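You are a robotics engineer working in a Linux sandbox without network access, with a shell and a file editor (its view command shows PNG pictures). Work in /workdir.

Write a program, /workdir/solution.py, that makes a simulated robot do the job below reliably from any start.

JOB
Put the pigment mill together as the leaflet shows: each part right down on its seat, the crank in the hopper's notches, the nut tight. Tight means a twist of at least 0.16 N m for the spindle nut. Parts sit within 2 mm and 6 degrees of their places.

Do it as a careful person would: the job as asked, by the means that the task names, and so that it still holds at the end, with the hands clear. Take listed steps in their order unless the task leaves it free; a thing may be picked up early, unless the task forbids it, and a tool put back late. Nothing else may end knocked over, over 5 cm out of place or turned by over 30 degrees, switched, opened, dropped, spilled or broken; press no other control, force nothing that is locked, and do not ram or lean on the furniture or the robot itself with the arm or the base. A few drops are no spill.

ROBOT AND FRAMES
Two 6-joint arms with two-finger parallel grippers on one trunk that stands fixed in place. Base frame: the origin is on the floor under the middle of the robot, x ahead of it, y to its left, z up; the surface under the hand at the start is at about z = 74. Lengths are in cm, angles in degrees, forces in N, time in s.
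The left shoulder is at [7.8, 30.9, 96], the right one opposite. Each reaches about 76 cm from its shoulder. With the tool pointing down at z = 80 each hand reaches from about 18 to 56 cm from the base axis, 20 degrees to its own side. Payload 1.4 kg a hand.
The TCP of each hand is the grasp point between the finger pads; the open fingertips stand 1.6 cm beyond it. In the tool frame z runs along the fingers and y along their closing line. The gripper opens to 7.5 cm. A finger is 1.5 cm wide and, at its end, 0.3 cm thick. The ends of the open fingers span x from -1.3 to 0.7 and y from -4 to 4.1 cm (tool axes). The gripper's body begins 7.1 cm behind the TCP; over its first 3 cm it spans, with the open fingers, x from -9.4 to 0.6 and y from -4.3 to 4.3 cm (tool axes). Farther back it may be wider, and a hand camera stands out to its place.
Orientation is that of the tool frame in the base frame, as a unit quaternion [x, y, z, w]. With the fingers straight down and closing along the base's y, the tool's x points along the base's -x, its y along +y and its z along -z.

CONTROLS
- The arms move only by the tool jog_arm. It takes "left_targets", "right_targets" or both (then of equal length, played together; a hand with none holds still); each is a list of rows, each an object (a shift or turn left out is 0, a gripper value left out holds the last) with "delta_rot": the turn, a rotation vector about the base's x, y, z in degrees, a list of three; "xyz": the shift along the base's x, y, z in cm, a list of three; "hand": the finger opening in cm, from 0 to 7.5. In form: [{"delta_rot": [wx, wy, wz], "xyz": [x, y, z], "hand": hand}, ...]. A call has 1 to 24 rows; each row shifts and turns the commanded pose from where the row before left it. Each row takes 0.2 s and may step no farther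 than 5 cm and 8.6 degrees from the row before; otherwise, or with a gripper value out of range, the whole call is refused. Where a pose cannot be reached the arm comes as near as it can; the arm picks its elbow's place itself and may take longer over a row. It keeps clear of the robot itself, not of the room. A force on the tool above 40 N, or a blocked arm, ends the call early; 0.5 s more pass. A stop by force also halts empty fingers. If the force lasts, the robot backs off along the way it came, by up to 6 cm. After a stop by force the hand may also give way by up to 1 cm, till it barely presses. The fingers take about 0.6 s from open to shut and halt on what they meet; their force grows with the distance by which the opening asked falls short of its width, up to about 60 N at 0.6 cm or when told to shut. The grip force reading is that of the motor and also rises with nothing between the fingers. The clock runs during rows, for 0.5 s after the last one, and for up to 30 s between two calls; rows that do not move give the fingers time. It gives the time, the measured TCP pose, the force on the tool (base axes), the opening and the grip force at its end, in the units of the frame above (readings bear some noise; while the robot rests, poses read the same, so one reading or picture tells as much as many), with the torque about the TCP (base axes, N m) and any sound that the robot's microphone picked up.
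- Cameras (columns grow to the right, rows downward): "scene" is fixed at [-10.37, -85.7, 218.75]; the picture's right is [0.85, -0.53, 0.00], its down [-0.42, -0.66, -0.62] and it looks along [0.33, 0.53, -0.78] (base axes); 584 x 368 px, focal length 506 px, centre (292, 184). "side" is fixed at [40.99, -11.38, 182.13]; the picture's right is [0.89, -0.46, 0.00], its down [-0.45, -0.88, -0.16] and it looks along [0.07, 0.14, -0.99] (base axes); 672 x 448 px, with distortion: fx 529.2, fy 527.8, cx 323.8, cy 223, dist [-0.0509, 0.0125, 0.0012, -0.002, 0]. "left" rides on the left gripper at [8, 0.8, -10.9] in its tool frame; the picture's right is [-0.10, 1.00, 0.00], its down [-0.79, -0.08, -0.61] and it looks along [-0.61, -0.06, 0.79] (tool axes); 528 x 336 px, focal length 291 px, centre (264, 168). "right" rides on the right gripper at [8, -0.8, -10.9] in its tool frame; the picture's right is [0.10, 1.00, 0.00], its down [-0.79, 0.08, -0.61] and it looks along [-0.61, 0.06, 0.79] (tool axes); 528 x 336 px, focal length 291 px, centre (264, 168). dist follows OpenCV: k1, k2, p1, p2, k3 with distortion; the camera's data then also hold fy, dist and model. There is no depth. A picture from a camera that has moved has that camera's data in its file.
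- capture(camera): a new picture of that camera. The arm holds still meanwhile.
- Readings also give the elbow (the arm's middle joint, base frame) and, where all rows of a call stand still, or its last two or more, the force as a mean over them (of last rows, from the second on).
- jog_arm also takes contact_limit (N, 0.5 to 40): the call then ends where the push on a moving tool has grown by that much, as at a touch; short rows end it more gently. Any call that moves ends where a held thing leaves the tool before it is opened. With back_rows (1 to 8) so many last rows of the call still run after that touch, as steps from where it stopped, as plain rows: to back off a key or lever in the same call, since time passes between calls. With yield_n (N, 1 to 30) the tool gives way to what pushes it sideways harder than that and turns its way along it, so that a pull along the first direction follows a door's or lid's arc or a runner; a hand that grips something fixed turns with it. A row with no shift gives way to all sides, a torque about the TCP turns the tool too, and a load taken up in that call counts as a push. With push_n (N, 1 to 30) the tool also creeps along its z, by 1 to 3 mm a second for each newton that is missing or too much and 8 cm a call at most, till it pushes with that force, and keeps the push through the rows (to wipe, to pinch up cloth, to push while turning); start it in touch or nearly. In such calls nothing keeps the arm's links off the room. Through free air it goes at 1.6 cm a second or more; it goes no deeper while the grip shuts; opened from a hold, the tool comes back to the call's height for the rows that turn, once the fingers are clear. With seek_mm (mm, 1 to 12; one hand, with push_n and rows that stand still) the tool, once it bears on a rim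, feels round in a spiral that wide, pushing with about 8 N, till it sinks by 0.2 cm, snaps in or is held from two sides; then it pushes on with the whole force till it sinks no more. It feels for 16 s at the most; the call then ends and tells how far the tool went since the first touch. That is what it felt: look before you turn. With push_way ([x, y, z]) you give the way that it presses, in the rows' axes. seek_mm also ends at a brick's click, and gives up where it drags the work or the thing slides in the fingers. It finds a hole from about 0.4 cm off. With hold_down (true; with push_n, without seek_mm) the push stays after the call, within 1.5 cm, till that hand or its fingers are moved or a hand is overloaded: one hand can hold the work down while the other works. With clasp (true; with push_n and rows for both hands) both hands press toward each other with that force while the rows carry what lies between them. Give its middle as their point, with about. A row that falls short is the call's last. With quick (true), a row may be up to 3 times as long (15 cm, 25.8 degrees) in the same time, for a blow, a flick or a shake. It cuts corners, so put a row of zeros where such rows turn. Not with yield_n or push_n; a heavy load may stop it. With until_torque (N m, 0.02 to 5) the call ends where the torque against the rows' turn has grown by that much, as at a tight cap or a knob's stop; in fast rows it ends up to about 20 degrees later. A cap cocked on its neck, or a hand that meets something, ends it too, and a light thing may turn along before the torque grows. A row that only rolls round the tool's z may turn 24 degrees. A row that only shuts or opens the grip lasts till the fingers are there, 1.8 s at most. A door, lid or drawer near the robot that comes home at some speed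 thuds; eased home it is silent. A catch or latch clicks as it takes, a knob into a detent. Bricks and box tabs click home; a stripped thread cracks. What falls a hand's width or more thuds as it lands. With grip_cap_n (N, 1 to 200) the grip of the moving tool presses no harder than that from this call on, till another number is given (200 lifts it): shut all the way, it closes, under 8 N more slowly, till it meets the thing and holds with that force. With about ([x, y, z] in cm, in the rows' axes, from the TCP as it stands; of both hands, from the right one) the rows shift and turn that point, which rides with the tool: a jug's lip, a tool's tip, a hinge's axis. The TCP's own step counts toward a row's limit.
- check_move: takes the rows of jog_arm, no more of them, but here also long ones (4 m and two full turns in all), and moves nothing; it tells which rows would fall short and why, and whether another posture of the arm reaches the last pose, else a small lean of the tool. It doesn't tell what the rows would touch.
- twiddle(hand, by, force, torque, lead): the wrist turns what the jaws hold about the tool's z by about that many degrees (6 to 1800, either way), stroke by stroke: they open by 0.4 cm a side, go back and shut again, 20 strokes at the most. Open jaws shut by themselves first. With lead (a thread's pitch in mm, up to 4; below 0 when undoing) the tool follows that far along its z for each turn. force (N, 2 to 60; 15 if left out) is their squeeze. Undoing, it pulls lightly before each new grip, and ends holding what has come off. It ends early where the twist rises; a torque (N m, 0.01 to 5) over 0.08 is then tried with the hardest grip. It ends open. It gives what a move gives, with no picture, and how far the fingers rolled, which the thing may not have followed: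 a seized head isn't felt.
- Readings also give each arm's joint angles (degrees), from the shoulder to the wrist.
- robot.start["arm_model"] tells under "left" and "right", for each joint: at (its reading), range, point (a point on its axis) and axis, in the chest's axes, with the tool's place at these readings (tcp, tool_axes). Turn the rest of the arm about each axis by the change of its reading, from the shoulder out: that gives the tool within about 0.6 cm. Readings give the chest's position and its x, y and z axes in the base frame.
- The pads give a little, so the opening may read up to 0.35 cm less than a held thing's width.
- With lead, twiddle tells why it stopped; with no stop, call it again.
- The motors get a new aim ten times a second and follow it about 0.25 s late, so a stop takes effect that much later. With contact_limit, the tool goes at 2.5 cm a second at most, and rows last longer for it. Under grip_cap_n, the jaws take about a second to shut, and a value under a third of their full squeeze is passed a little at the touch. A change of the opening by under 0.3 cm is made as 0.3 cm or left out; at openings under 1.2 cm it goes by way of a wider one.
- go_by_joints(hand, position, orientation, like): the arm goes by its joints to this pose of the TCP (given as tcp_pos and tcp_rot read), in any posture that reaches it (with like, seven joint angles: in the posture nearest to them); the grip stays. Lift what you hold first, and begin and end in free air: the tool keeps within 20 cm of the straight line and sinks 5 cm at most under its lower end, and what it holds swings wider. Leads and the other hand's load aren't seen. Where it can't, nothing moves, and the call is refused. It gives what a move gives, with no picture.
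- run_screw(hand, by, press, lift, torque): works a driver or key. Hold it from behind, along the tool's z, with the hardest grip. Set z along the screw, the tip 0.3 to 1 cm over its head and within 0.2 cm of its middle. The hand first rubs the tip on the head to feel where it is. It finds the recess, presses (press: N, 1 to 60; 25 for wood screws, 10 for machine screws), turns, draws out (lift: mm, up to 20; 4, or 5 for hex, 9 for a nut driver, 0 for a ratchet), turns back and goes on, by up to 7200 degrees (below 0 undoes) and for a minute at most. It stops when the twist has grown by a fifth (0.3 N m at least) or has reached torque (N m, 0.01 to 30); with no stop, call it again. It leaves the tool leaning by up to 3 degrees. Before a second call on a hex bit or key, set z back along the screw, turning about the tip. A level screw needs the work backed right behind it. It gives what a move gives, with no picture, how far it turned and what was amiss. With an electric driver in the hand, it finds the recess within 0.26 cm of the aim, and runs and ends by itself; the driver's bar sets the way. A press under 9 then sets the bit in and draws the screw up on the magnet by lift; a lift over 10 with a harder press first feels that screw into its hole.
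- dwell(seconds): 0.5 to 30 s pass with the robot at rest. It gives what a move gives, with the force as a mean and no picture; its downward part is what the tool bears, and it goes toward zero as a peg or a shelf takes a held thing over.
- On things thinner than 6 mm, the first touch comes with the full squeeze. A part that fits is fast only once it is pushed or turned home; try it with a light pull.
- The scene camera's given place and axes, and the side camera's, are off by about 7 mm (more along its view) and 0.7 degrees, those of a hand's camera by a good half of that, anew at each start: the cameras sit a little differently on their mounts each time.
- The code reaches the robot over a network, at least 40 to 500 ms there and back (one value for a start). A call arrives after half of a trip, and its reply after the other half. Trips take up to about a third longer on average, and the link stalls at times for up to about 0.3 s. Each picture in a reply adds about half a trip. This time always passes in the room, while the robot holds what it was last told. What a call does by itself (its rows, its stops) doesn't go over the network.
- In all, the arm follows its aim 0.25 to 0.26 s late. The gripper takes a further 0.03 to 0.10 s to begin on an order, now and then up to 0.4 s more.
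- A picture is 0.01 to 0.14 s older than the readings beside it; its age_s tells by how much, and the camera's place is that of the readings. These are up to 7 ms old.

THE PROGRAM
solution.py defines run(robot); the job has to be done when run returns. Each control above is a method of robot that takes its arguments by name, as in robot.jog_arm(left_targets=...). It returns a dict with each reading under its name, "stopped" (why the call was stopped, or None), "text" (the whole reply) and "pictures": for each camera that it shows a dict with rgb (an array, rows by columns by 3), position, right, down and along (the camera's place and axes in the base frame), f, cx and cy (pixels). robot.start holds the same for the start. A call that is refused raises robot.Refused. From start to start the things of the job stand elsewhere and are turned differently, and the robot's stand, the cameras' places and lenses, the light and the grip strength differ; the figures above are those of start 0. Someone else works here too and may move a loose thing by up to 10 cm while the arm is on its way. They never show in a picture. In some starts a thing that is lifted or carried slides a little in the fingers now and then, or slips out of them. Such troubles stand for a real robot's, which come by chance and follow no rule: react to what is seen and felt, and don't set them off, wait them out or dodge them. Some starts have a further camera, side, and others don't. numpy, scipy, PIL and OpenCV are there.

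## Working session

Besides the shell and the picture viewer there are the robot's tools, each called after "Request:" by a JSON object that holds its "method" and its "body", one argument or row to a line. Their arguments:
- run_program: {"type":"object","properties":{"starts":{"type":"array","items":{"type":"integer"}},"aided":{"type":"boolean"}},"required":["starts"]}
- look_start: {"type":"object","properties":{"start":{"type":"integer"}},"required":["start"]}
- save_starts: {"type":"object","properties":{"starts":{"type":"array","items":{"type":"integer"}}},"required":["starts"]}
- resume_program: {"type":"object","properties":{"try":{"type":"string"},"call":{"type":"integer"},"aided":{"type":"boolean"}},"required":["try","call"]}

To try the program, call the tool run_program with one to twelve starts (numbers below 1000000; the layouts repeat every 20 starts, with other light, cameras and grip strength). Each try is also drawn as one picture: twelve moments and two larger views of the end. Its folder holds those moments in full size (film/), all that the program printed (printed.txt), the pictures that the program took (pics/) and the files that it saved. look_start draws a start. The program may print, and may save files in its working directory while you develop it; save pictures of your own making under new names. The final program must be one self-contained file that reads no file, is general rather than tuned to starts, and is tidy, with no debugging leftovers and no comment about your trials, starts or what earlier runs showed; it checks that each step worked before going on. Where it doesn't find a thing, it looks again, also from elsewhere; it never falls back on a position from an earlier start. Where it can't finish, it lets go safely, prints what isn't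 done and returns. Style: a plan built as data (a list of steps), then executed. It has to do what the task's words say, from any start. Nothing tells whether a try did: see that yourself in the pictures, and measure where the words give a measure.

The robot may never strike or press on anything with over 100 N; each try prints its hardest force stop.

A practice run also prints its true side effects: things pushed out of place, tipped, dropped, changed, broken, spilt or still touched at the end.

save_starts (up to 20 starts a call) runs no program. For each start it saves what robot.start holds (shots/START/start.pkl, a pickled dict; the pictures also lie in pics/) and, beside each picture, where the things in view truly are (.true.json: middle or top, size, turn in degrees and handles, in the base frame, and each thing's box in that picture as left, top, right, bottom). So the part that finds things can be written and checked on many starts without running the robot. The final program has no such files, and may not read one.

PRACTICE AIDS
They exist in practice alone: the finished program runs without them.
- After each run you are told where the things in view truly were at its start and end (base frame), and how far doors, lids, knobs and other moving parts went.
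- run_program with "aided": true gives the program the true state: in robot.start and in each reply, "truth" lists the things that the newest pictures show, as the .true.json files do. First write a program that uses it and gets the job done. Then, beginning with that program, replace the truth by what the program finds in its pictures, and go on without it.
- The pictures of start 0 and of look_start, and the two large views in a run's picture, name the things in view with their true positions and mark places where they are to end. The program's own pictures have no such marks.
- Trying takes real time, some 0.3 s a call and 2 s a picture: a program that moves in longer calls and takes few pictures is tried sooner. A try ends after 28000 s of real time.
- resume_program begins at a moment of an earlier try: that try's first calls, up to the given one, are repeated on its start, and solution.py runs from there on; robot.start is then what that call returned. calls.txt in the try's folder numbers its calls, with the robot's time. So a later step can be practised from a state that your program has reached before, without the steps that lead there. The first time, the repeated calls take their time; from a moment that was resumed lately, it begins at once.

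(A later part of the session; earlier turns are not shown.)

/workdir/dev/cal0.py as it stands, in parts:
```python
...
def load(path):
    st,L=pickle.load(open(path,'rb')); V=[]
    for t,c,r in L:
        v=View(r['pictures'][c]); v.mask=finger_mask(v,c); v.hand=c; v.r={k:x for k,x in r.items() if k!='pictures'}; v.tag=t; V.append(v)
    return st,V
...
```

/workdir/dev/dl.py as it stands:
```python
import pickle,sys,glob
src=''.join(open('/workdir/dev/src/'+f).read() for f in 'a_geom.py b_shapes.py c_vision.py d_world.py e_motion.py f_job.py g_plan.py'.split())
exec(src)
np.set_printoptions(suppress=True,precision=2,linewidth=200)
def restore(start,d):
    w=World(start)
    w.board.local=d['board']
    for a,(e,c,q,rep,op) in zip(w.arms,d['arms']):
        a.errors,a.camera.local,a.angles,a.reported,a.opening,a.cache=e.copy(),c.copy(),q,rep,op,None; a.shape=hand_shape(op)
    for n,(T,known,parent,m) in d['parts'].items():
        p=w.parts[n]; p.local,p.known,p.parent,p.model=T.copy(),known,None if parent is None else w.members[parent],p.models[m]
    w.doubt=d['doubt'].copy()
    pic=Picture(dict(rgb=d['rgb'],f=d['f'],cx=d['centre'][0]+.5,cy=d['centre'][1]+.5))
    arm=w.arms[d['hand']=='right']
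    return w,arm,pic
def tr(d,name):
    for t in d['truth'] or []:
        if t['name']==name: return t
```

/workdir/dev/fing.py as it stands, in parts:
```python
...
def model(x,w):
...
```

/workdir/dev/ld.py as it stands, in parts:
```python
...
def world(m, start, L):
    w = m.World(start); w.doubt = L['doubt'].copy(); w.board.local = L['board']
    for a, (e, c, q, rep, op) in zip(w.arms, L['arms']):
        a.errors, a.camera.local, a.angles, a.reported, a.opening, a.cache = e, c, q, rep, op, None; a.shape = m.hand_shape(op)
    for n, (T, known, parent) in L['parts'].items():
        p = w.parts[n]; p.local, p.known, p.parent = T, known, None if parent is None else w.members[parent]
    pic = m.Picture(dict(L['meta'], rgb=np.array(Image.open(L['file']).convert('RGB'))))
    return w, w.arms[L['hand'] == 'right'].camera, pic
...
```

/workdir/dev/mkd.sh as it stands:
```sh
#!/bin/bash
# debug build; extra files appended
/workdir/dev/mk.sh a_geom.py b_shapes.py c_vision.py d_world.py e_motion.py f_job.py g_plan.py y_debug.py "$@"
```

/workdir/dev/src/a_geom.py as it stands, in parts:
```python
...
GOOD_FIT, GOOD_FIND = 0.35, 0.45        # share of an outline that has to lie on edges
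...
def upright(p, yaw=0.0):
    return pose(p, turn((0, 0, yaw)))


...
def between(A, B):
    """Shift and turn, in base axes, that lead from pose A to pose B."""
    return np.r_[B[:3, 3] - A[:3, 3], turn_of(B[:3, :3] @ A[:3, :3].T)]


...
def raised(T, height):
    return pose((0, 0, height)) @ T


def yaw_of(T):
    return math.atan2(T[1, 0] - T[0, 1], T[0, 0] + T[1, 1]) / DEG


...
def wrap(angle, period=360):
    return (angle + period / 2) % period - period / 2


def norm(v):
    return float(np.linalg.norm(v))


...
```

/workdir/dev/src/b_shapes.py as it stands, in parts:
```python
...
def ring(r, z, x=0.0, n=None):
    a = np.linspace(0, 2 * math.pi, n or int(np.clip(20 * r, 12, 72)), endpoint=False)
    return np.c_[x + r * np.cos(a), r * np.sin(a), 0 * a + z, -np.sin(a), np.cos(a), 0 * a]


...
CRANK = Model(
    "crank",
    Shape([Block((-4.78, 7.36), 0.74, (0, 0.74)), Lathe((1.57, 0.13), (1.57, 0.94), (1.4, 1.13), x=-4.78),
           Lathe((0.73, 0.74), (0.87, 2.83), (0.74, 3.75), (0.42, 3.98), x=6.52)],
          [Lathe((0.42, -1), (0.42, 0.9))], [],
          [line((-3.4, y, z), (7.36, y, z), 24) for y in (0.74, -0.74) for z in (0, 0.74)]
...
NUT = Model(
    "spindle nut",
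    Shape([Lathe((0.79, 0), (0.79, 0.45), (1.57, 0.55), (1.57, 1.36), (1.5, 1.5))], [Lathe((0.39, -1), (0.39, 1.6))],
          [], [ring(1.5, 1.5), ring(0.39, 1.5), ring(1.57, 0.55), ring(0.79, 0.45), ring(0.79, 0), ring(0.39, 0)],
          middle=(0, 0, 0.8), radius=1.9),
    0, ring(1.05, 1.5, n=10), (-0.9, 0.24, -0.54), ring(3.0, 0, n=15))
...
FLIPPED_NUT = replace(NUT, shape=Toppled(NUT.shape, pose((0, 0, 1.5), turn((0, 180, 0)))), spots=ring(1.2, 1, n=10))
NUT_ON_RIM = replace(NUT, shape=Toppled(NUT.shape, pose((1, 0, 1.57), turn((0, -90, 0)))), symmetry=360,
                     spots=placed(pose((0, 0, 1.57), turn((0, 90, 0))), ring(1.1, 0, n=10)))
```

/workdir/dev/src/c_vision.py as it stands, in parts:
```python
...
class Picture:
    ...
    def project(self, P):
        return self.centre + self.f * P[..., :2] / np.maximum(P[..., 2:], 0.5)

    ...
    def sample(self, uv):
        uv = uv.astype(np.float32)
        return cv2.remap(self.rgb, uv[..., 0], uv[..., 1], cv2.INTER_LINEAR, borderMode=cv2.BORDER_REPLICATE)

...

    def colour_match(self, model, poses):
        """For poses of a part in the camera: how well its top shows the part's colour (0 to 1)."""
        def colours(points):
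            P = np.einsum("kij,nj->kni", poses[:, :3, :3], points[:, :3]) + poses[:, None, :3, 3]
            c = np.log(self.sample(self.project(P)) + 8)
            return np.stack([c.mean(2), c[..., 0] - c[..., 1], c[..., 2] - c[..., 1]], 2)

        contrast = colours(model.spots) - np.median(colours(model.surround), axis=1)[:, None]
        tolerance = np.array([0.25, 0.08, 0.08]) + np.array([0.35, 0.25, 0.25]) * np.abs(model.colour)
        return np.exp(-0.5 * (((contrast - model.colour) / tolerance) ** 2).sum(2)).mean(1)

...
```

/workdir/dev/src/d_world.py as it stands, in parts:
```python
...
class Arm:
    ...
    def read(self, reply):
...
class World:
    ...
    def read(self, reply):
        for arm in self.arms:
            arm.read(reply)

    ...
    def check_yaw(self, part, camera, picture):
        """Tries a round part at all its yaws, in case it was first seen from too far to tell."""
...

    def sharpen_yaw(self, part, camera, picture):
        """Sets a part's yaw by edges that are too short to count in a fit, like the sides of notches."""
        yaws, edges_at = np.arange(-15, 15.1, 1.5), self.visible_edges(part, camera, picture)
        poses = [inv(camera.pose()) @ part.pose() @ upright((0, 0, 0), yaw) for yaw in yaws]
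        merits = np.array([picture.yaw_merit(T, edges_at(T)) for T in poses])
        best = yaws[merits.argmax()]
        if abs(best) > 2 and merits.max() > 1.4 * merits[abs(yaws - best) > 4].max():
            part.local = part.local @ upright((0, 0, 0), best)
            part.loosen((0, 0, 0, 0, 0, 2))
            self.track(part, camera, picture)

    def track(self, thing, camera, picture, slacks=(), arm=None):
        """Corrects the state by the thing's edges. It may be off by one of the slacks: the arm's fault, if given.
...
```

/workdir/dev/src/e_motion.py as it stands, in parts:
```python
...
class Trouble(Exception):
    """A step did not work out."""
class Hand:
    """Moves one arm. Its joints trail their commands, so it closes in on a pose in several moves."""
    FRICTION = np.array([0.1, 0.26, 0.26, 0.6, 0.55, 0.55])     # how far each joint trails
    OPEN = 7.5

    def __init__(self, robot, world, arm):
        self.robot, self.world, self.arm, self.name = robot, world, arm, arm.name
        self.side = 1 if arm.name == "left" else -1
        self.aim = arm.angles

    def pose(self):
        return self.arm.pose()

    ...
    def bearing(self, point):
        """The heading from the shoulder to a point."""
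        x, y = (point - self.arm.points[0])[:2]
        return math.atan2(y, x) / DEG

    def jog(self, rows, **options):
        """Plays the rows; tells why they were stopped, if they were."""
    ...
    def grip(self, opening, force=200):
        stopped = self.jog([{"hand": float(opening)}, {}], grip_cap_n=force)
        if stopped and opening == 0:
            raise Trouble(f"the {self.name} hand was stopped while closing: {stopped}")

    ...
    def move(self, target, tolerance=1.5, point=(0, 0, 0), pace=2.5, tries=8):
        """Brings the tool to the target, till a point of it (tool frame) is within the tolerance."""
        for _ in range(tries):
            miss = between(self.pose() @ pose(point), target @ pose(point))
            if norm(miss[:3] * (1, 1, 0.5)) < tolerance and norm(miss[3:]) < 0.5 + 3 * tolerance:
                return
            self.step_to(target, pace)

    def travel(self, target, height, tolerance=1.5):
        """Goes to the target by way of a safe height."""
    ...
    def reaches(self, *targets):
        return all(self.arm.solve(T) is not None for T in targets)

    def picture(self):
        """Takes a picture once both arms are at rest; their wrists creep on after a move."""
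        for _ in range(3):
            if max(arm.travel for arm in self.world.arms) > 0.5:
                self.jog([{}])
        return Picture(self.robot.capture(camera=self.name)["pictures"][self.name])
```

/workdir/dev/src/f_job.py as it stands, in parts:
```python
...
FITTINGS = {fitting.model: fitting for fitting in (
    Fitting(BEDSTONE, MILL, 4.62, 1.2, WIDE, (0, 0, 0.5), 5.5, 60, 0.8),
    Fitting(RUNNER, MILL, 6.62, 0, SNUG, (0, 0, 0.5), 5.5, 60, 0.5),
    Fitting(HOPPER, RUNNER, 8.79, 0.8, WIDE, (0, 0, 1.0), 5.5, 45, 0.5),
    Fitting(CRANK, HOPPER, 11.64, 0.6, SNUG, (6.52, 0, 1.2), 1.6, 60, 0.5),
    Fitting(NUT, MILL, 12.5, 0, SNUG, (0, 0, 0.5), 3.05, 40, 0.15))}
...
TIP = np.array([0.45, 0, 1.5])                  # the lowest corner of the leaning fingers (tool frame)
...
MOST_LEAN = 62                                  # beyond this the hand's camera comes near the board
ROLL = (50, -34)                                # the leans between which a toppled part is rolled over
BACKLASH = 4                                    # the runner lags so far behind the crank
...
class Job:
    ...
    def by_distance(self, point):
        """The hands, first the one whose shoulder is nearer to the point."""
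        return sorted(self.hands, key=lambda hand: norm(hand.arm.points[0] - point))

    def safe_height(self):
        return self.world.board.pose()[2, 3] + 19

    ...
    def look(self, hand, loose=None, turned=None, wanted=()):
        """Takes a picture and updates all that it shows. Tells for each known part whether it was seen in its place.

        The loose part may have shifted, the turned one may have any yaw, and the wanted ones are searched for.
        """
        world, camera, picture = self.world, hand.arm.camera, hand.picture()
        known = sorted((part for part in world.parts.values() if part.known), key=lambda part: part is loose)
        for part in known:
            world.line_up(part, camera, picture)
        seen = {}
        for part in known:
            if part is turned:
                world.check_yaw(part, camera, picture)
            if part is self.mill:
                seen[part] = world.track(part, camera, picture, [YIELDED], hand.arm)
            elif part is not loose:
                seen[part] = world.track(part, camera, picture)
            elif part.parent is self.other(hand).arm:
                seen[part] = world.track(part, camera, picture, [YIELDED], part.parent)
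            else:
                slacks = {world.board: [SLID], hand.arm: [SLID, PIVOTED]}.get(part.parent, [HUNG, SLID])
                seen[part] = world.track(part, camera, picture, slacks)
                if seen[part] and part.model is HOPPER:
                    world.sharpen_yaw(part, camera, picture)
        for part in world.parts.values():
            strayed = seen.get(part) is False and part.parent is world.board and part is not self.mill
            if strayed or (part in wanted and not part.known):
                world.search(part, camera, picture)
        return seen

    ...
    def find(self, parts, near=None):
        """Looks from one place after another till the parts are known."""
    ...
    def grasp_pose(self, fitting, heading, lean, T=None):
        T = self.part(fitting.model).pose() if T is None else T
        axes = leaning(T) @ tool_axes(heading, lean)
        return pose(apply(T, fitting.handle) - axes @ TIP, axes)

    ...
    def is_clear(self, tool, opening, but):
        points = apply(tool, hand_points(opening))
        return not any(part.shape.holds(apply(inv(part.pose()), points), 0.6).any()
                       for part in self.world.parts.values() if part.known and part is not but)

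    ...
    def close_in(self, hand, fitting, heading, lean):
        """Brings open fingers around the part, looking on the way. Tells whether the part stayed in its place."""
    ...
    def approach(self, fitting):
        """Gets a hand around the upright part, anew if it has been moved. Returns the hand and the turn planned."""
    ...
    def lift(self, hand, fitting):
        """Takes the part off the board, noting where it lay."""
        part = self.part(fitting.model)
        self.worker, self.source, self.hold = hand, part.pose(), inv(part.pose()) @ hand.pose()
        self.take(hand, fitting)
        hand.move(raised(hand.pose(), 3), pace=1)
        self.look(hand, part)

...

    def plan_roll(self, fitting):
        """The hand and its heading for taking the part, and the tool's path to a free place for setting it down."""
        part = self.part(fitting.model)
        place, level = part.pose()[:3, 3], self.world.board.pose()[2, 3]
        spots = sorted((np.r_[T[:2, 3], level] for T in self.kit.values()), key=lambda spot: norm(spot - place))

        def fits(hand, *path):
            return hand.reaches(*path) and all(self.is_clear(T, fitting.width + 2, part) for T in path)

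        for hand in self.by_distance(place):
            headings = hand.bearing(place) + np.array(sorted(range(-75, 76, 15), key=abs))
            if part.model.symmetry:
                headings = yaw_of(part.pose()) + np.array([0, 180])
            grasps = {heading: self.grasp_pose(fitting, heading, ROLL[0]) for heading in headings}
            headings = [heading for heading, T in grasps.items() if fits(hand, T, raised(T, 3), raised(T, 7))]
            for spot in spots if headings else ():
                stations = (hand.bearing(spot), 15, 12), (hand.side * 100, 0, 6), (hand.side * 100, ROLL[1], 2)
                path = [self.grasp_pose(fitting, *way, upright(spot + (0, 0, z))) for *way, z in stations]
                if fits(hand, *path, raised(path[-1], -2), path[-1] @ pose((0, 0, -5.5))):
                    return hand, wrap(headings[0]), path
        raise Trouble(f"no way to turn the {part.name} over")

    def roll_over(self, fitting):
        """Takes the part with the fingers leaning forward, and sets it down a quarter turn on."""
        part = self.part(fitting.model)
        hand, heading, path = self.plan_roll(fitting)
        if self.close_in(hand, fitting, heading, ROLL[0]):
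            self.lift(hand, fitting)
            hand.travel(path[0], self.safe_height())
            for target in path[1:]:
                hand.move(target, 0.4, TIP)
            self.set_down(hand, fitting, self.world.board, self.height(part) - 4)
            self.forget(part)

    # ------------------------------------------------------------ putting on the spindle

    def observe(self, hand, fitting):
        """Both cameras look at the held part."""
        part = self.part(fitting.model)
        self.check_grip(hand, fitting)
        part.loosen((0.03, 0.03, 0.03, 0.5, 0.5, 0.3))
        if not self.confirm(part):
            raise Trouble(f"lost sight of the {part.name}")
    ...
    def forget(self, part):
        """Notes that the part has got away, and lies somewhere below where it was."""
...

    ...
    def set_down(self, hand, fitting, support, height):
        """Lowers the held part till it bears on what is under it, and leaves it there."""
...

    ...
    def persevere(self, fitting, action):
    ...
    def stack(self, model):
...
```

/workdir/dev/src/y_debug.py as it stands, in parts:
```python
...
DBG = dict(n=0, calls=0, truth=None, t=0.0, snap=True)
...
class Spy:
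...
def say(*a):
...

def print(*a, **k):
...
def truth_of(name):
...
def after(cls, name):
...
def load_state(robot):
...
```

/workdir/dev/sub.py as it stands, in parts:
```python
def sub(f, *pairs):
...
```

```bash
cd /workdir/dev; python3 - <<'E'
s=open('src/f_job.py').read()
a=s.index("    def plan_roll(self, fitting):"); b=s.index("    # ------------------------------------------------------------ putting on the spindle")
new='''    def plan_roll(self, fitting):
        """The hand, its heading and lean for taking the part, and the tool's path to a free place on the board."""
        part, (forward, back) = self.part(fitting.model), ROLL
        place, yaw = part.pose()[:3, 3], yaw_of(part.pose())

        def fits(hand, *path):
            return hand.reaches(*path) and all(self.is_clear(T, fitting.width + 2, part) for T in path)

        for hand in self.by_distance(place):
            x, y = max((T[:2, 3] for model, T in self.kit.items() if model is not CRANK),
                       key=lambda spot: hand.side * spot[1])
            spot, across = np.array([x, y, self.world.board.pose()[2, 3]]), hand.side * 100
            path = [self.grasp_pose(fitting, heading, lean, upright(spot + (0, 0, height)))
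                    for heading, lean, height in ((hand.bearing(spot), 15, 12), (across, 0, 6), (across, back, 2))]
            if part.model is NUT_ON_RIM:        # from half way up, it drops onto its collar by itself
                ways = [(yaw, forward), (yaw, 25), (yaw, 8), (wrap(yaw + 180), forward)]
            else:
                ways = [(hand.bearing(place) + swing, forward) for swing in sorted(range(-75, 76, 15), key=abs)]
            for way in ways if fits(hand, *path, raised(path[-1], -2)) else ():
                if fits(hand, *(raised(self.grasp_pose(fitting, *way), z) for z in (0, 3, 7))):
                    return hand, way, path
        raise Trouble(f"no way to turn the {part.name} over")

    def roll_over(self, fitting):
        """Takes the part with the fingers leaning forward, and sets it down with them leaning back."""
        part = self.part(fitting.model)
        hand, way, path = self.plan_roll(fitting)
        if self.close_in(hand, fitting, *way):
            self.lift(hand, fitting)
            hand.travel(path[0], self.safe_height())
            for target in path[1:]:
                hand.move(target, 0.4, TIP)
            self.set_down(hand, fitting, self.world.board, self.height(part) - 4)
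            self.forget(part)

'''
s=s[:a]+new+s[b:]
open('src/f_job.py','w').write(s)
from sub import sub
sub('f_job.py',("ROLL = (50, -34) ","ROLL = (45, -39) "),
("""            if part is turned:
                world.check_yaw(part, camera, picture)
""","""            if part is turned:
                world.check_yaw(part, camera, picture)
                world.check_side(part, camera, picture)
"""))
sub('d_world.py',("""    def sharpen_yaw(self""",'''    def check_side(self, part, camera, picture):
        """Tells which way up the nut lies by the dark mouth of its hole, which stands higher on the collar."""
        before = part.model

        def merit(model):
            part.model = model
            fit = self.fit(part, camera, picture, (0.5, 0.5, 0.5, 2, 2, 0))
            inside, around = (picture.colours(fit.pose[None], ring(r, 1.5))[0, :, 0].mean() for r in (0.25, 0.55))
            return fit.score + 0.2 * min(around - inside, 1.5) if fit.score > GOOD_FIT else 0.1 * (model is before)

        if before in (NUT, FLIPPED_NUT) and part.parent is self.board:
            part.model = max((NUT, FLIPPED_NUT), key=merit)

    def sharpen_yaw(self'''))
sub('c_vision.py',('''    def colour_match(self, model, poses):
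        """For poses of a part in the camera: how well its top shows the part's colour (0 to 1)."""
        def colours(points):
            P = np.einsum("kij,nj->kni", poses[:, :3, :3], points[:, :3]) + poses[:, None, :3, 3]
            c = np.log(self.sample(self.project(P)) + 8)
            return np.stack([c.mean(2), c[..., 0] - c[..., 1], c[..., 2] - c[..., 1]], 2)

        contrast = colours(model.spots) - np.median(colours(model.surround), axis=1)[:, None]
''','''    def colours(self, poses, points):
        P = np.einsum("kij,nj->kni", poses[:, :3, :3], points[:, :3]) + poses[:, None, :3, 3]
        c = np.log(self.sample(self.project(P)) + 8)
        return np.stack([c.mean(2), c[..., 0] - c[..., 1], c[..., 2] - c[..., 1]], 2)

    def colour_match(self, model, poses):
        """For poses of a part in the camera: how well its top shows the part's colour (0 to 1)."""
        contrast = self.colours(poses, model.spots) - np.median(self.colours(poses, model.surround), axis=1)[:, None]
'''))
sub('e_motion.py',('''        """Brings the tool to the target, till a point of it (tool frame) is within the tolerance."""
        for _ in range(tries):
            miss = between(self.pose() @ pose(point), target @ pose(point))
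            if norm(miss[:3] * (1, 1, 0.5)) < tolerance and norm(miss[3:]) < 0.5 + 3 * tolerance:
                return
''','''        """Brings the tool to the target, till a point of it (tool frame) is within the tolerance, or is held up."""
        for _ in range(tries):
            miss = between(self.pose() @ pose(point), target @ pose(point))
            there = norm(miss[:3] * (1, 1, 0.5)) < tolerance and norm(miss[3:]) < 0.5 + 3 * tolerance
            if there or self.arm.force @ miss[:3] < -self.HELD_UP * norm(miss[:3]):
                return
'''),("    OPEN = 7.5\n","    HELD_UP = 18                                                # N against the way to go\n    OPEN = 7.5\n"))
E
awk 'length>120{print FILENAME": "FNR}' src/[a-g]_*.py
cat > n2.py <<'E'
from dl import *
for f in sorted(glob.glob('/workdir/runs/031*/dump.pkl')):
    start,D=pickle.load(open(f,'rb')); res=[]
    for i,d in enumerate(D):
        t=tr(d,NUT.name)
        if d['turned']!=NUT.name or not t or t['tilt'] not in (0,180): continue
        w,arm,pic=restore(start,d); nut=w.parts[NUT.name]
        for p in w.parts.values():
            if p.known and p is not nut: w.track(p,arm.camera,pic)
        w.check_side(nut,arm.camera,pic)
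        res.append((nut.model is FLIPPED_NUT)==(t['tilt']==180))
    print(f,res)
E
OMP_NUM_THREADS=1 OPENBLAS_NUM_THREADS=1 python3 n2.py
```

```text
/workdir/runs/031_start73/dump.pkl [True, True, True, True, True]
/workdir/runs/031_start74/dump.pkl [True, True, True, True, True]
/workdir/runs/031_start75/dump.pkl [True, True, True, True, True, True]
/workdir/runs/031_start76/dump.pkl [True, True, True, True, True, True, True]
/workdir/runs/031_start77/dump.pkl [True, True, True, True, True]
/workdir/runs/031_start78/dump.pkl [True, True, True, True, True, True, True, True, True]
/workdir/runs/031_start79/dump.pkl [True, True, True, True, True, True]
/workdir/runs/031_start80/dump.pkl [True, True, True, True, True]
```

```bash
cd /workdir/dev; cat > src/z_topple.py <<'E'


@after(Job, 'roll_over')
def _(job, r, fitting):
    say('ROLLED', truth_of(NUT.name), truth_of(CRANK.name))


@after(Job, 'plan_roll')
def _(job, r, fitting):
    say('PLANROLL', r[0].name, r[1], r[2][2][:3, 3], job.part(NUT).models.index(job.part(NUT).model), truth_of(NUT.name))


def run(robot):
    job = load_state(Spy(robot))
    nut, fitting, hand = job.part(NUT), FITTINGS[NUT], job.hands[1]

    def flip(spot, last):
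        job.find([nut], nut.pose()[:3, 3])
        for _ in range(3):
            if nut.model is NUT and job.close_in(hand, fitting, hand.bearing(nut.pose()[:3, 3]), 54):
                job.lift(hand, fitting)
                for h, l, z in ((0, 15, 12), (-105, 0, 7), (-105, last, 5)):
                    hand.move(job.grasp_pose(fitting, h, l, upright((*spot, 75.3 + z))), 0.4, TIP)
                hand.grip(6)
                hand.jog([{}] * 4)
                say('DROPPED', truth_of(NUT.name))
                job.forget(nut)
                job.find([nut], nut.pose()[:3, 3])
                if 'tilt 0' not in truth_of(NUT.name):
                    break
        hand_, _ = job.approach(fitting)
        say('APPROACHED', nut.pose()[:3, 3], truth_of(NUT.name))
        hand_.move(raised(hand_.pose(), 7))

    for spot, last in (((52, -22), -62), ((52, -15), -60), ((44, -25), -62)):
        job.persevere(fitting, lambda: flip(spot, last))
E
grep "SAVED 4" ../runs/023_start6[2-8]/dbg.txt; python3 emb.py ../runs/023_start64/state_4.pkl; ./mkd.sh y_state.py z_topple.py
```

```text
../runs/023_start62/dbg.txt:[ 340  427.8] SAVED 4
../runs/023_start63/dbg.txt:[ 313  376.2] SAVED 4
../runs/023_start64/dbg.txt:[ 302  393.7] SAVED 4
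../runs/023_start65/dbg.txt:[ 311  341.7] SAVED 4
../runs/023_start66/dbg.txt:[ 359  367.6] SAVED 4
../runs/023_start67/dbg.txt:[ 307  327.5] SAVED 4
../runs/023_start68/dbg.txt:[ 325  324.8] SAVED 4
1917 solution.py
```

Request:
{"method": "resume_program", "body": {
  "try": "023_start64",
  "call": 302,
  "aided": true
}}

```text
start 64: the program crashed; ended at 1079 s after 454 calls; force stops 0; side effects: quern nut is still touched; picture: runs/032_start64/film.png
truly, at the start (base frame, cm): bedstone middle [52.0, 15.0, 76.3], turned -70.0 degrees; runner stone middle [52.0, -18.5, 76.8], turned -55.0 degrees; copper hopper middle [52.8, 25.5, 77.0], turned -30.0 degrees; crank middle [59.8, -29.0, 78.1], turned -90.0 degrees; spindle nut middle [51.4, -29.0, 76.0], turned -90.0 degrees
truly, at the end (base frame, cm): bedstone middle [54.5, -2.0, 80.9], turned -91.0 degrees; runner stone middle [54.5, -2.0, 83.4], turned -81.0 degrees; copper hopper middle [54.5, -2.0, 85.8], turned -82.0 degrees; crank middle [54.6, -2.5, 88.9], turned -81.0 degrees; spindle nut middle [51.3, -16.7, 87.9], turned -66.0 degrees; mill base middle [54.5, -2.0, 82.3], turned -90.0 degrees; kit board middle [57.8, -2.0, 75.0], turned -90.0 degrees; leaflet middle [83.9, 1.1, 87.3], turned -103.0 degrees
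Trouble with the spindle nut: the right hand cannot reach [ 51.9 -15.4  84.3].
Trouble with the spindle nut: the right hand cannot reach [ 51.9 -15.4  84.3].
Trouble with the spindle nut: the right hand cannot reach [ 51.9 -15.4  84.3].
Trouble with the spindle nut: the right hand cannot reach [ 51.9 -15.4  84.3].
Trouble with the spindle nut: the right hand cannot reach [ 51.9 -15.4  84.3].
Trouble with the spindle nut: the right hand cannot reach [ 51.9 -15.4  84.3].
Trouble with the spindle nut: the right hand cannot reach [ 51.9 -15.4  84.3].
Traceback (most recent call last):
  File "solution.py", line 1917, in run
    job.persevere(fitting, lambda: flip(spot, last))
    ~~~~~~~~~~~~~^^^^^^^^^^^^^^^^^^^^^^^^^^^^^^^^^^^
  File "solution.py", line 1477, in persevere
    raise Trouble(f"gave up on the {fitting.model.name}")
<run_path>.Trouble: gave up on the spindle nut
```

```bash
cd /workdir/runs; d=$(ls -d 0*| tail -1); echo $d; grep -E "DROP|FOUND|ROLL|APPROACHED|S:spin|no roll|STOPPED|PRINT|SOUND" $d/dbg.txt | sed -e 's/mill [^S]*S:/S:/' | cut -c1-200
```

```text
032_start64
[ 337  447.2] DROPPED TRUE [50.3, -25.3, 76.0] yaw 163.0 tilt 180 foot 75.3
[ 342  457.6] 5 right find S:spin 0.62 M0@[ 51.7 -23.4  75.2] y-101 t0
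[ 343  457.6] 6 left watch S:spin 0.62 M1@[ 51.9 -23.3  75.2] y-101 t0
[ 349  472.1] PLANROLL right (8.282771501148028, 45) [ 51.18 -30.27  78.28] 1 TRUE [50.3, -25.3, 76.0] yaw 163.0 tilt 180 foot 75.3
[ 388  528.1] ROLLED TRUE [50.4, -30.8, 76.8] yaw -15.0 tilt 90 foot 74.6 TRUE [54.6, -2.5, 88.9] yaw -81.0 tilt 0 foot 86.9
[ 393  537.3] 13 right find S:spin 0.55
[ 397  545.8] 14 right find S:spin 0.65 M2@[ 52.3 -28.6  75.2] y-101 t0
[ 397  545.8] PLANROLL right (-100.58338523221143, 25) [ 51.18 -30.27  78.97] 2 TRUE [50.4, -30.8, 76.8] yaw -15.0 tilt 90 foot 74.6
[ 432  605.6] ROLLED TRUE [50.0, -32.3, 76.0] yaw -62.0 tilt 0 foot 75.3 TRUE [54.6, -2.5, 88.9] yaw -81.0 tilt 0 foot 86.9
[ 437  615.0] 20 right find S:spin 0.75 M0@[ 51.8 -30.4  75.2] y-100 t0
[ 456  642.0] APPROACHED [ 51.75 -30.45  75.17] TRUE [50.0, -32.3, 76.0] yaw -62.0 tilt 0 foot 75.3
[ 484  677.9] PRINT Trouble with the spindle nut: the right hand cannot reach [ 51.9 -15.4  84.3].
[ 500  702.8] 30 right find S:spin 0.77 M0@[ 52.6 -30.5  75.2] y-100 t0
[ 529  743.8] PRINT Trouble with the spindle nut: the right hand cannot reach [ 51.9 -15.4  84.3].
[ 545  768.8] 36 right find S:spin 0.74 M0@[ 53.2 -30.4  75.2] y-100 t0
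[ 577  812.9] PRINT Trouble with the spindle nut: the right hand cannot reach [ 51.9 -15.4  84.3].
[ 593  837.8] 42 right find S:spin 0.75 M0@[ 53.9 -30.5  75.2] y-100 t0
[ 619  875.9] PRINT Trouble with the spindle nut: the right hand cannot reach [ 51.9 -15.4  84.3].
[ 636  902.2] 48 right find S:spin 0.74 M0@[ 54.5 -30.3  75.2] y-99 t0
[ 668  947.3] PRINT Trouble with the spindle nut: the right hand cannot reach [ 51.9 -15.4  84.3].
[ 685  973.6] 54 right find S:spin 0.76 M0@[ 55.3 -30.2  75.2] y-98 t0
[ 712 1013.0] PRINT Trouble with the spindle nut: the right hand cannot reach [ 51.9 -15.4  84.3].
[ 729 1039.2] 60 right find S:spin 0.78 M0@[ 57.  -30.4  75.2] y-98 t0
[ 756 1078.3] PRINT Trouble with the spindle nut: the right hand cannot reach [ 51.9 -15.4  84.3].
```

```bash
cd /workdir/dev; cp -r src src_v9; cat yw.py; cat > src/z_err.py <<'E'


@after(Job, 'crank_error')
def _(job, r):
    say('CRANKERR', np.array(r), {t['name'][:4]: t['yaw'] for t in DBG['truth'] or []})
E
./mkd.sh z_err.py
```

```text
import pickle,sys,glob,math,numpy as np
def yaw(T): return math.degrees(math.atan2(T[1,0]-T[0,1],T[0,0]+T[1,1]))
def wrap(a,p=90): return (a+p/2)%p-p/2
names=['bedstone','runner stone','copper hopper','crank']
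for d in sorted(sum((glob.glob('/workdir/runs/'+g) for g in sys.argv[1:]),[])):
    try: st,L=pickle.load(open(d+'/log.pkl','rb'))
    except Exception: continue
    out=[]
    for k in (2,3,4,5,6,8):
        try: s=pickle.load(open(f'{d}/state_{k}.pkl','rb'))
        except Exception: out.append('-'); continue
        tr={}
        for n,kw,r in L[:s['calls']]:
            for t in r.get('truth') or []: tr[t['name']]=t['yaw']
        mem=['mill base','bedstone','runner stone','copper hopper','crank','spindle nut']
        def P(n):
            T,_,par=s['parts'][n]
            if par is not None and par>=5: return P(mem[par-5])@T
            return T
        m=yaw(P('mill base'))
        ns=names[1:min(k,4)]
        out.append(f"{k}: "+' '.join(f"{wrap(tr[n]-tr['mill base']):+.0f}({wrap(yaw(P(n))-m):+.0f})" for n in ns))
    print(d.split('/')[-1][:11].ljust(11),' | '.join(out))
1884 solution.py
```

Request:
{"method": "run_program", "body": {
  "starts": [113,123,121,81,82,83,84,85,86,87,88,89],
  "aided": true
}}

```text
start 113: the program ran to its end; ended at 1112 s after 742 calls; force stops 0; side effects: none; picture: runs/033_start113/film.png
truly, at the start (base frame, cm): bedstone middle [52.0, 15.0, 76.3], turned -70.0 degrees; runner stone middle [52.0, -18.5, 76.8], turned -55.0 degrees; copper hopper middle [52.8, 25.5, 77.0], turned -30.0 degrees; crank middle [59.8, -29.0, 78.1], turned -90.0 degrees; spindle nut middle [51.4, -29.0, 76.0], turned -90.0 degrees
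truly, at the end (base frame, cm): bedstone middle [54.4, -1.9, 80.9], turned -94.0 degrees; runner stone middle [54.4, -2.0, 83.4], turned -93.0 degrees; copper hopper middle [54.4, -2.0, 85.8], turned -90.0 degrees; crank middle [54.4, -2.5, 88.9], turned -92.0 degrees; spindle nut middle [54.4, -2.0, 88.5], turned -83.0 degrees; mill base middle [54.4, -2.0, 82.3], turned -92.0 degrees; kit board middle [57.8, -2.0, 75.0], turned -90.0 degrees
Trouble with the crank: the right hand was stopped: stopped in row 3 (right hand): the held thing left the tool; the commanded pose is now the measured one.
The mill is put together.

start 123: the program ran to its end; ended at 970 s after 733 calls; force stops 0; side effects: none; picture: runs/033_start123/film.png
truly, at the start (base frame, cm): bedstone middle [52.0, 15.0, 76.3], turned -70.0 degrees; runner stone middle [52.0, -18.5, 76.8], turned -55.0 degrees; copper hopper middle [52.8, 25.5, 77.0], turned -30.0 degrees; crank middle [59.8, -29.0, 78.1], turned -90.0 degrees; spindle nut middle [51.4, -29.0, 76.0], turned -90.0 degrees
truly, at the end (base frame, cm): bedstone middle [54.5, -2.0, 80.9], turned -91.0 degrees; runner stone middle [54.5, -2.0, 83.4], turned -91.0 degrees; copper hopper middle [54.4, -2.0, 85.8], turned -91.0 degrees; crank middle [54.4, -2.5, 88.9], turned -89.0 degrees; spindle nut middle [54.5, -2.0, 88.5], turned -77.0 degrees; mill base middle [54.5, -2.0, 82.3], turned -91.0 degrees; kit board middle [57.8, -2.0, 75.0], turned -90.0 degrees
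The mill is put together.

start 121: the program ran to its end; ended at 913 s after 700 calls; force stops 0; side effects: none; picture: runs/033_start121/film.png
truly, at the start (base frame, cm): bedstone middle [52.0, 15.0, 76.3], turned -70.0 degrees; runner stone middle [52.0, -18.5, 76.8], turned -55.0 degrees; copper hopper middle [52.8, 25.5, 77.0], turned -30.0 degrees; crank middle [59.8, -29.0, 78.1], turned -90.0 degrees; spindle nut middle [51.4, -29.0, 76.0], turned -90.0 degrees
truly, at the end (base frame, cm): bedstone middle [54.5, -2.0, 80.9], turned -90.0 degrees; runner stone middle [54.5, -1.9, 83.4], turned -89.0 degrees; copper hopper middle [54.5, -2.0, 85.8], turned -89.0 degrees; crank middle [54.5, -2.4, 88.9], turned -88.0 degrees; spindle nut middle [54.5, -1.9, 88.5], turned -83.0 degrees; mill base middle [54.5, -1.9, 82.3], turned -91.0 degrees; kit board middle [57.8, -2.0, 75.0], turned -90.0 degrees
The mill is put together.

start 81: the program ran to its end; ended at 1025 s after 687 calls; force stops 0; side effects: none; picture: runs/033_start81/film.png
truly, at the start (base frame, cm): bedstone middle [52.0, 15.0, 76.3], turned -70.0 degrees; runner stone middle [52.0, -18.5, 76.8], turned -55.0 degrees; copper hopper middle [52.8, 25.5, 77.0], turned -30.0 degrees; crank middle [59.8, -29.0, 78.1], turned -90.0 degrees; spindle nut middle [51.4, -29.0, 76.0], turned -90.0 degrees
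truly, at the end (base frame, cm): bedstone middle [54.5, -2.0, 80.9], turned -91.0 degrees; runner stone middle [54.6, -2.0, 83.4], turned -91.0 degrees; copper hopper middle [54.6, -2.0, 85.8], turned -90.0 degrees; crank middle [54.6, -2.4, 88.9], turned -89.0 degrees; spindle nut middle [54.5, -2.0, 88.5], turned -80.0 degrees; mill base middle [54.5, -2.0, 82.3], turned -91.0 degrees; kit board middle [57.8, -2.0, 75.0], turned -90.0 degrees
The mill is put together.

start 82: the program ran to its end; ended at 910 s after 703 calls; force stops 0; side effects: none; picture: runs/033_start82/film.png
truly, at the start (base frame, cm): bedstone middle [52.0, 15.0, 76.3], turned -70.0 degrees; runner stone middle [52.0, -18.5, 76.8], turned -55.0 degrees; copper hopper middle [52.8, 25.5, 77.0], turned -30.0 degrees; crank middle [59.8, -29.0, 78.1], turned -90.0 degrees; spindle nut middle [51.4, -29.0, 76.0], turned -90.0 degrees
truly, at the end (base frame, cm): bedstone middle [54.5, -1.9, 80.9], turned -90.0 degrees; runner stone middle [54.5, -2.0, 83.4], turned -90.0 degrees; copper hopper middle [54.5, -2.0, 85.8], turned -89.0 degrees; crank middle [54.5, -2.5, 88.9], turned -87.0 degrees; spindle nut middle [54.4, -1.9, 88.5], turned -75.0 degrees; mill base middle [54.4, -1.9, 82.3], turned -91.0 degrees; kit board middle [57.8, -2.0, 75.0], turned -90.0 degrees
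The mill is put together.

start 83: the program ran to its end; ended at 1158 s after 691 calls; force stops 0; side effects: none; picture: runs/033_start83/film.png
truly, at the start (base frame, cm): bedstone middle [52.0, 15.0, 76.3], turned -70.0 degrees; runner stone middle [52.0, -18.5, 76.8], turned -55.0 degrees; copper hopper middle [52.8, 25.5, 77.0], turned -30.0 degrees; crank middle [59.8, -29.0, 78.1], turned -90.0 degrees; spindle nut middle [51.4, -29.0, 76.0], turned -90.0 degrees; mill base middle [54.4, -2.0, 82.3], turned -90.0 degrees; kit board middle [57.8, -2.0, 75.0], turned -90.0 degrees
truly, at the end (base frame, cm): bedstone middle [54.6, -2.0, 80.9], turned -91.0 degrees; runner stone middle [54.6, -1.9, 83.4], turned -91.0 degrees; copper hopper middle [54.6, -1.9, 85.8], turned -90.0 degrees; crank middle [54.6, -2.4, 88.9], turned -88.0 degrees; spindle nut middle [54.6, -2.0, 88.5], turned -79.0 degrees; mill base middle [54.6, -2.0, 82.3], turned -91.0 degrees; kit board middle [57.8, -2.0, 75.0], turned -90.0 degrees
The mill is put together.

start 84: the program ran to its end; ended at 1090 s after 828 calls; force stops 0; side effects: none; picture: runs/033_start84/film.png
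truly, at the start (base frame, cm): bedstone middle [52.0, 15.0, 76.3], turned -70.0 degrees; runner stone middle [52.0, -18.5, 76.8], turned -55.0 degrees; copper hopper middle [52.8, 25.5, 77.0], turned -30.0 degrees; crank middle [59.8, -29.0, 78.1], turned -90.0 degrees; spindle nut middle [51.4, -29.0, 76.0], turned -90.0 degrees
truly, at the end (base frame, cm): bedstone middle [54.7, -2.0, 80.9], turned -91.0 degrees; runner stone middle [54.7, -2.0, 83.4], turned -89.0 degrees; copper hopper middle [54.7, -2.0, 85.8], turned -91.0 degrees; crank middle [54.7, -2.5, 88.9], turned -90.0 degrees; spindle nut middle [54.7, -2.0, 88.5], turned -83.0 degrees; mill base middle [54.7, -2.0, 82.3], turned -89.0 degrees; kit board middle [57.8, -2.0, 75.0], turned -90.0 degrees
Trouble with the crank: lost sight of the crank.
Trouble with the spindle nut: lost sight of the spindle nut.
Trouble with the spindle nut: the spindle nut is not in the right hand.
The mill is put together.

start 85: the program ran to its end; ended at 867 s after 684 calls; force stops 0; side effects: none; picture: runs/033_start85/film.png
truly, at the start (base frame, cm): bedstone middle [52.0, 15.0, 76.3], turned -70.0 degrees; runner stone middle [52.0, -18.5, 76.8], turned -55.0 degrees; copper hopper middle [52.8, 25.5, 77.0], turned -30.0 degrees; crank middle [59.8, -29.0, 78.1], turned -90.0 degrees; spindle nut middle [51.4, -29.0, 76.0], turned -90.0 degrees
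truly, at the end (base frame, cm): bedstone middle [54.5, -2.0, 80.9], turned -91.0 degrees; runner stone middle [54.5, -1.9, 83.4], turned -92.0 degrees; copper hopper middle [54.5, -1.9, 85.8], turned -92.0 degrees; crank middle [54.5, -2.5, 88.9], turned -92.0 degrees; spindle nut middle [54.4, -1.9, 88.5], turned -81.0 degrees; mill base middle [54.4, -1.9, 82.3], turned -91.0 degrees; kit board middle [57.8, -2.0, 75.0], turned -90.0 degrees
The mill is put together.

start 86: the program ran to its end; ended at 1077 s after 791 calls; force stops 0; side effects: none; picture: runs/033_start86/film.png
truly, at the start (base frame, cm): bedstone middle [52.0, 15.0, 76.3], turned -70.0 degrees; runner stone middle [52.0, -18.5, 76.8], turned -55.0 degrees; copper hopper middle [52.8, 25.5, 77.0], turned -30.0 degrees; crank middle [59.8, -29.0, 78.1], turned -90.0 degrees; spindle nut middle [51.4, -29.0, 76.0], turned -90.0 degrees
truly, at the end (base frame, cm): bedstone middle [54.5, -1.9, 80.9], turned -93.0 degrees; runner stone middle [54.5, -2.0, 83.4], turned -92.0 degrees; copper hopper middle [54.4, -2.0, 85.8], turned -92.0 degrees; crank middle [54.4, -2.4, 88.9], turned -90.0 degrees; spindle nut middle [54.4, -1.9, 88.5], turned -82.0 degrees; mill base middle [54.4, -1.9, 82.3], turned -91.0 degrees; kit board middle [57.8, -2.0, 75.0], turned -90.0 degrees
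Trouble with the bedstone: the left hand was stopped: stopped in row 3 (left hand): the held thing left the tool; the commanded pose is now the measured one.
Trouble with the copper hopper: the left hand was stopped: stopped in row 3 (left hand): the held thing left the tool; the commanded pose is now the measured one.
Trouble with the copper hopper: the left hand was stopped: stopped in row 3 (left hand): the held thing left the tool; the commanded pose is now the measured one.
The mill is put together.

start 87: the program ran to its end; ended at 1024 s after 727 calls; force stops 0; side effects: none; picture: runs/033_start87/film.png
truly, at the start (base frame, cm): bedstone middle [52.0, 15.0, 76.3], turned -70.0 degrees; runner stone middle [52.0, -18.5, 76.8], turned -55.0 degrees; copper hopper middle [52.8, 25.5, 77.0], turned -30.0 degrees; crank middle [59.8, -29.0, 78.1], turned -90.0 degrees; spindle nut middle [51.4, -29.0, 76.0], turned -90.0 degrees
truly, at the end (base frame, cm): bedstone middle [54.2, -2.0, 80.9], turned -98.0 degrees; runner stone middle [54.2, -2.0, 83.4], turned -94.0 degrees; copper hopper middle [54.1, -2.0, 85.8], turned -94.0 degrees; crank middle [54.1, -2.4, 88.9], turned -92.0 degrees; spindle nut middle [54.2, -2.0, 88.5], turned -84.0 degrees; mill base middle [54.2, -2.0, 82.3], turned -96.0 degrees; kit board middle [57.8, -2.0, 75.0], turned -90.0 degrees
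Trouble with the crank: the crank is not in the right hand.
The mill is put together.

start 88: the program ran to its end; ended at 883 s after 727 calls; force stops 0; side effects: none; picture: runs/033_start88/film.png
truly, at the start (base frame, cm): bedstone middle [52.0, 15.0, 76.3], turned -70.0 degrees; runner stone middle [52.0, -18.5, 76.8], turned -55.0 degrees; copper hopper middle [52.8, 25.5, 77.0], turned -30.0 degrees; crank middle [59.8, -29.0, 78.1], turned -90.0 degrees; spindle nut middle [51.4, -29.0, 76.0], turned -90.0 degrees; mill base middle [54.4, -2.0, 82.3], turned -90.0 degrees; kit board middle [57.8, -2.0, 75.0], turned -90.0 degrees
truly, at the end (base frame, cm): bedstone middle [54.5, -2.0, 80.9], turned -91.0 degrees; runner stone middle [54.5, -1.9, 83.4], turned -90.0 degrees; copper hopper middle [54.5, -2.0, 85.8], turned -91.0 degrees; crank middle [54.5, -2.4, 88.9], turned -90.0 degrees; spindle nut middle [54.5, -2.0, 88.5], turned -85.0 degrees; mill base middle [54.5, -2.0, 82.3], turned -91.0 degrees; kit board middle [57.8, -2.0, 75.0], turned -90.0 degrees
Trouble with the crank: the crank is not in the right hand.
Trouble with the spindle nut: the right hand was stopped: stopped in row 6 (right hand): the held thing left the tool; the commanded pose is now the measured one.
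The mill is put together.

start 89: the program ran to its end; ended at 1041 s after 667 calls; force stops 0; side effects: none; picture: runs/033_start89/film.png
truly, at the start (base frame, cm): bedstone middle [52.0, 15.0, 76.3], turned -70.0 degrees; runner stone middle [52.0, -18.5, 76.8], turned -55.0 degrees; copper hopper middle [52.8, 25.5, 77.0], turned -30.0 degrees; crank middle [59.8, -29.0, 78.1], turned -90.0 degrees; spindle nut middle [51.4, -29.0, 76.0], turned -90.0 degrees; mill base middle [54.4, -2.0, 82.3], turned -90.0 degrees; kit board middle [57.8, -2.0, 75.0], turned -90.0 degrees
truly, at the end (base frame, cm): bedstone middle [54.6, -2.0, 80.9], turned -91.0 degrees; runner stone middle [54.5, -2.0, 83.4], turned -91.0 degrees; copper hopper middle [54.6, -2.0, 85.8], turned -91.0 degrees; crank middle [54.6, -2.4, 88.9], turned -91.0 degrees; spindle nut middle [54.5, -1.9, 88.5], turned -80.0 degrees; mill base middle [54.5, -1.9, 82.3], turned -91.0 degrees; kit board middle [57.8, -2.0, 75.0], turned -90.0 degrees
The mill is put together.
```

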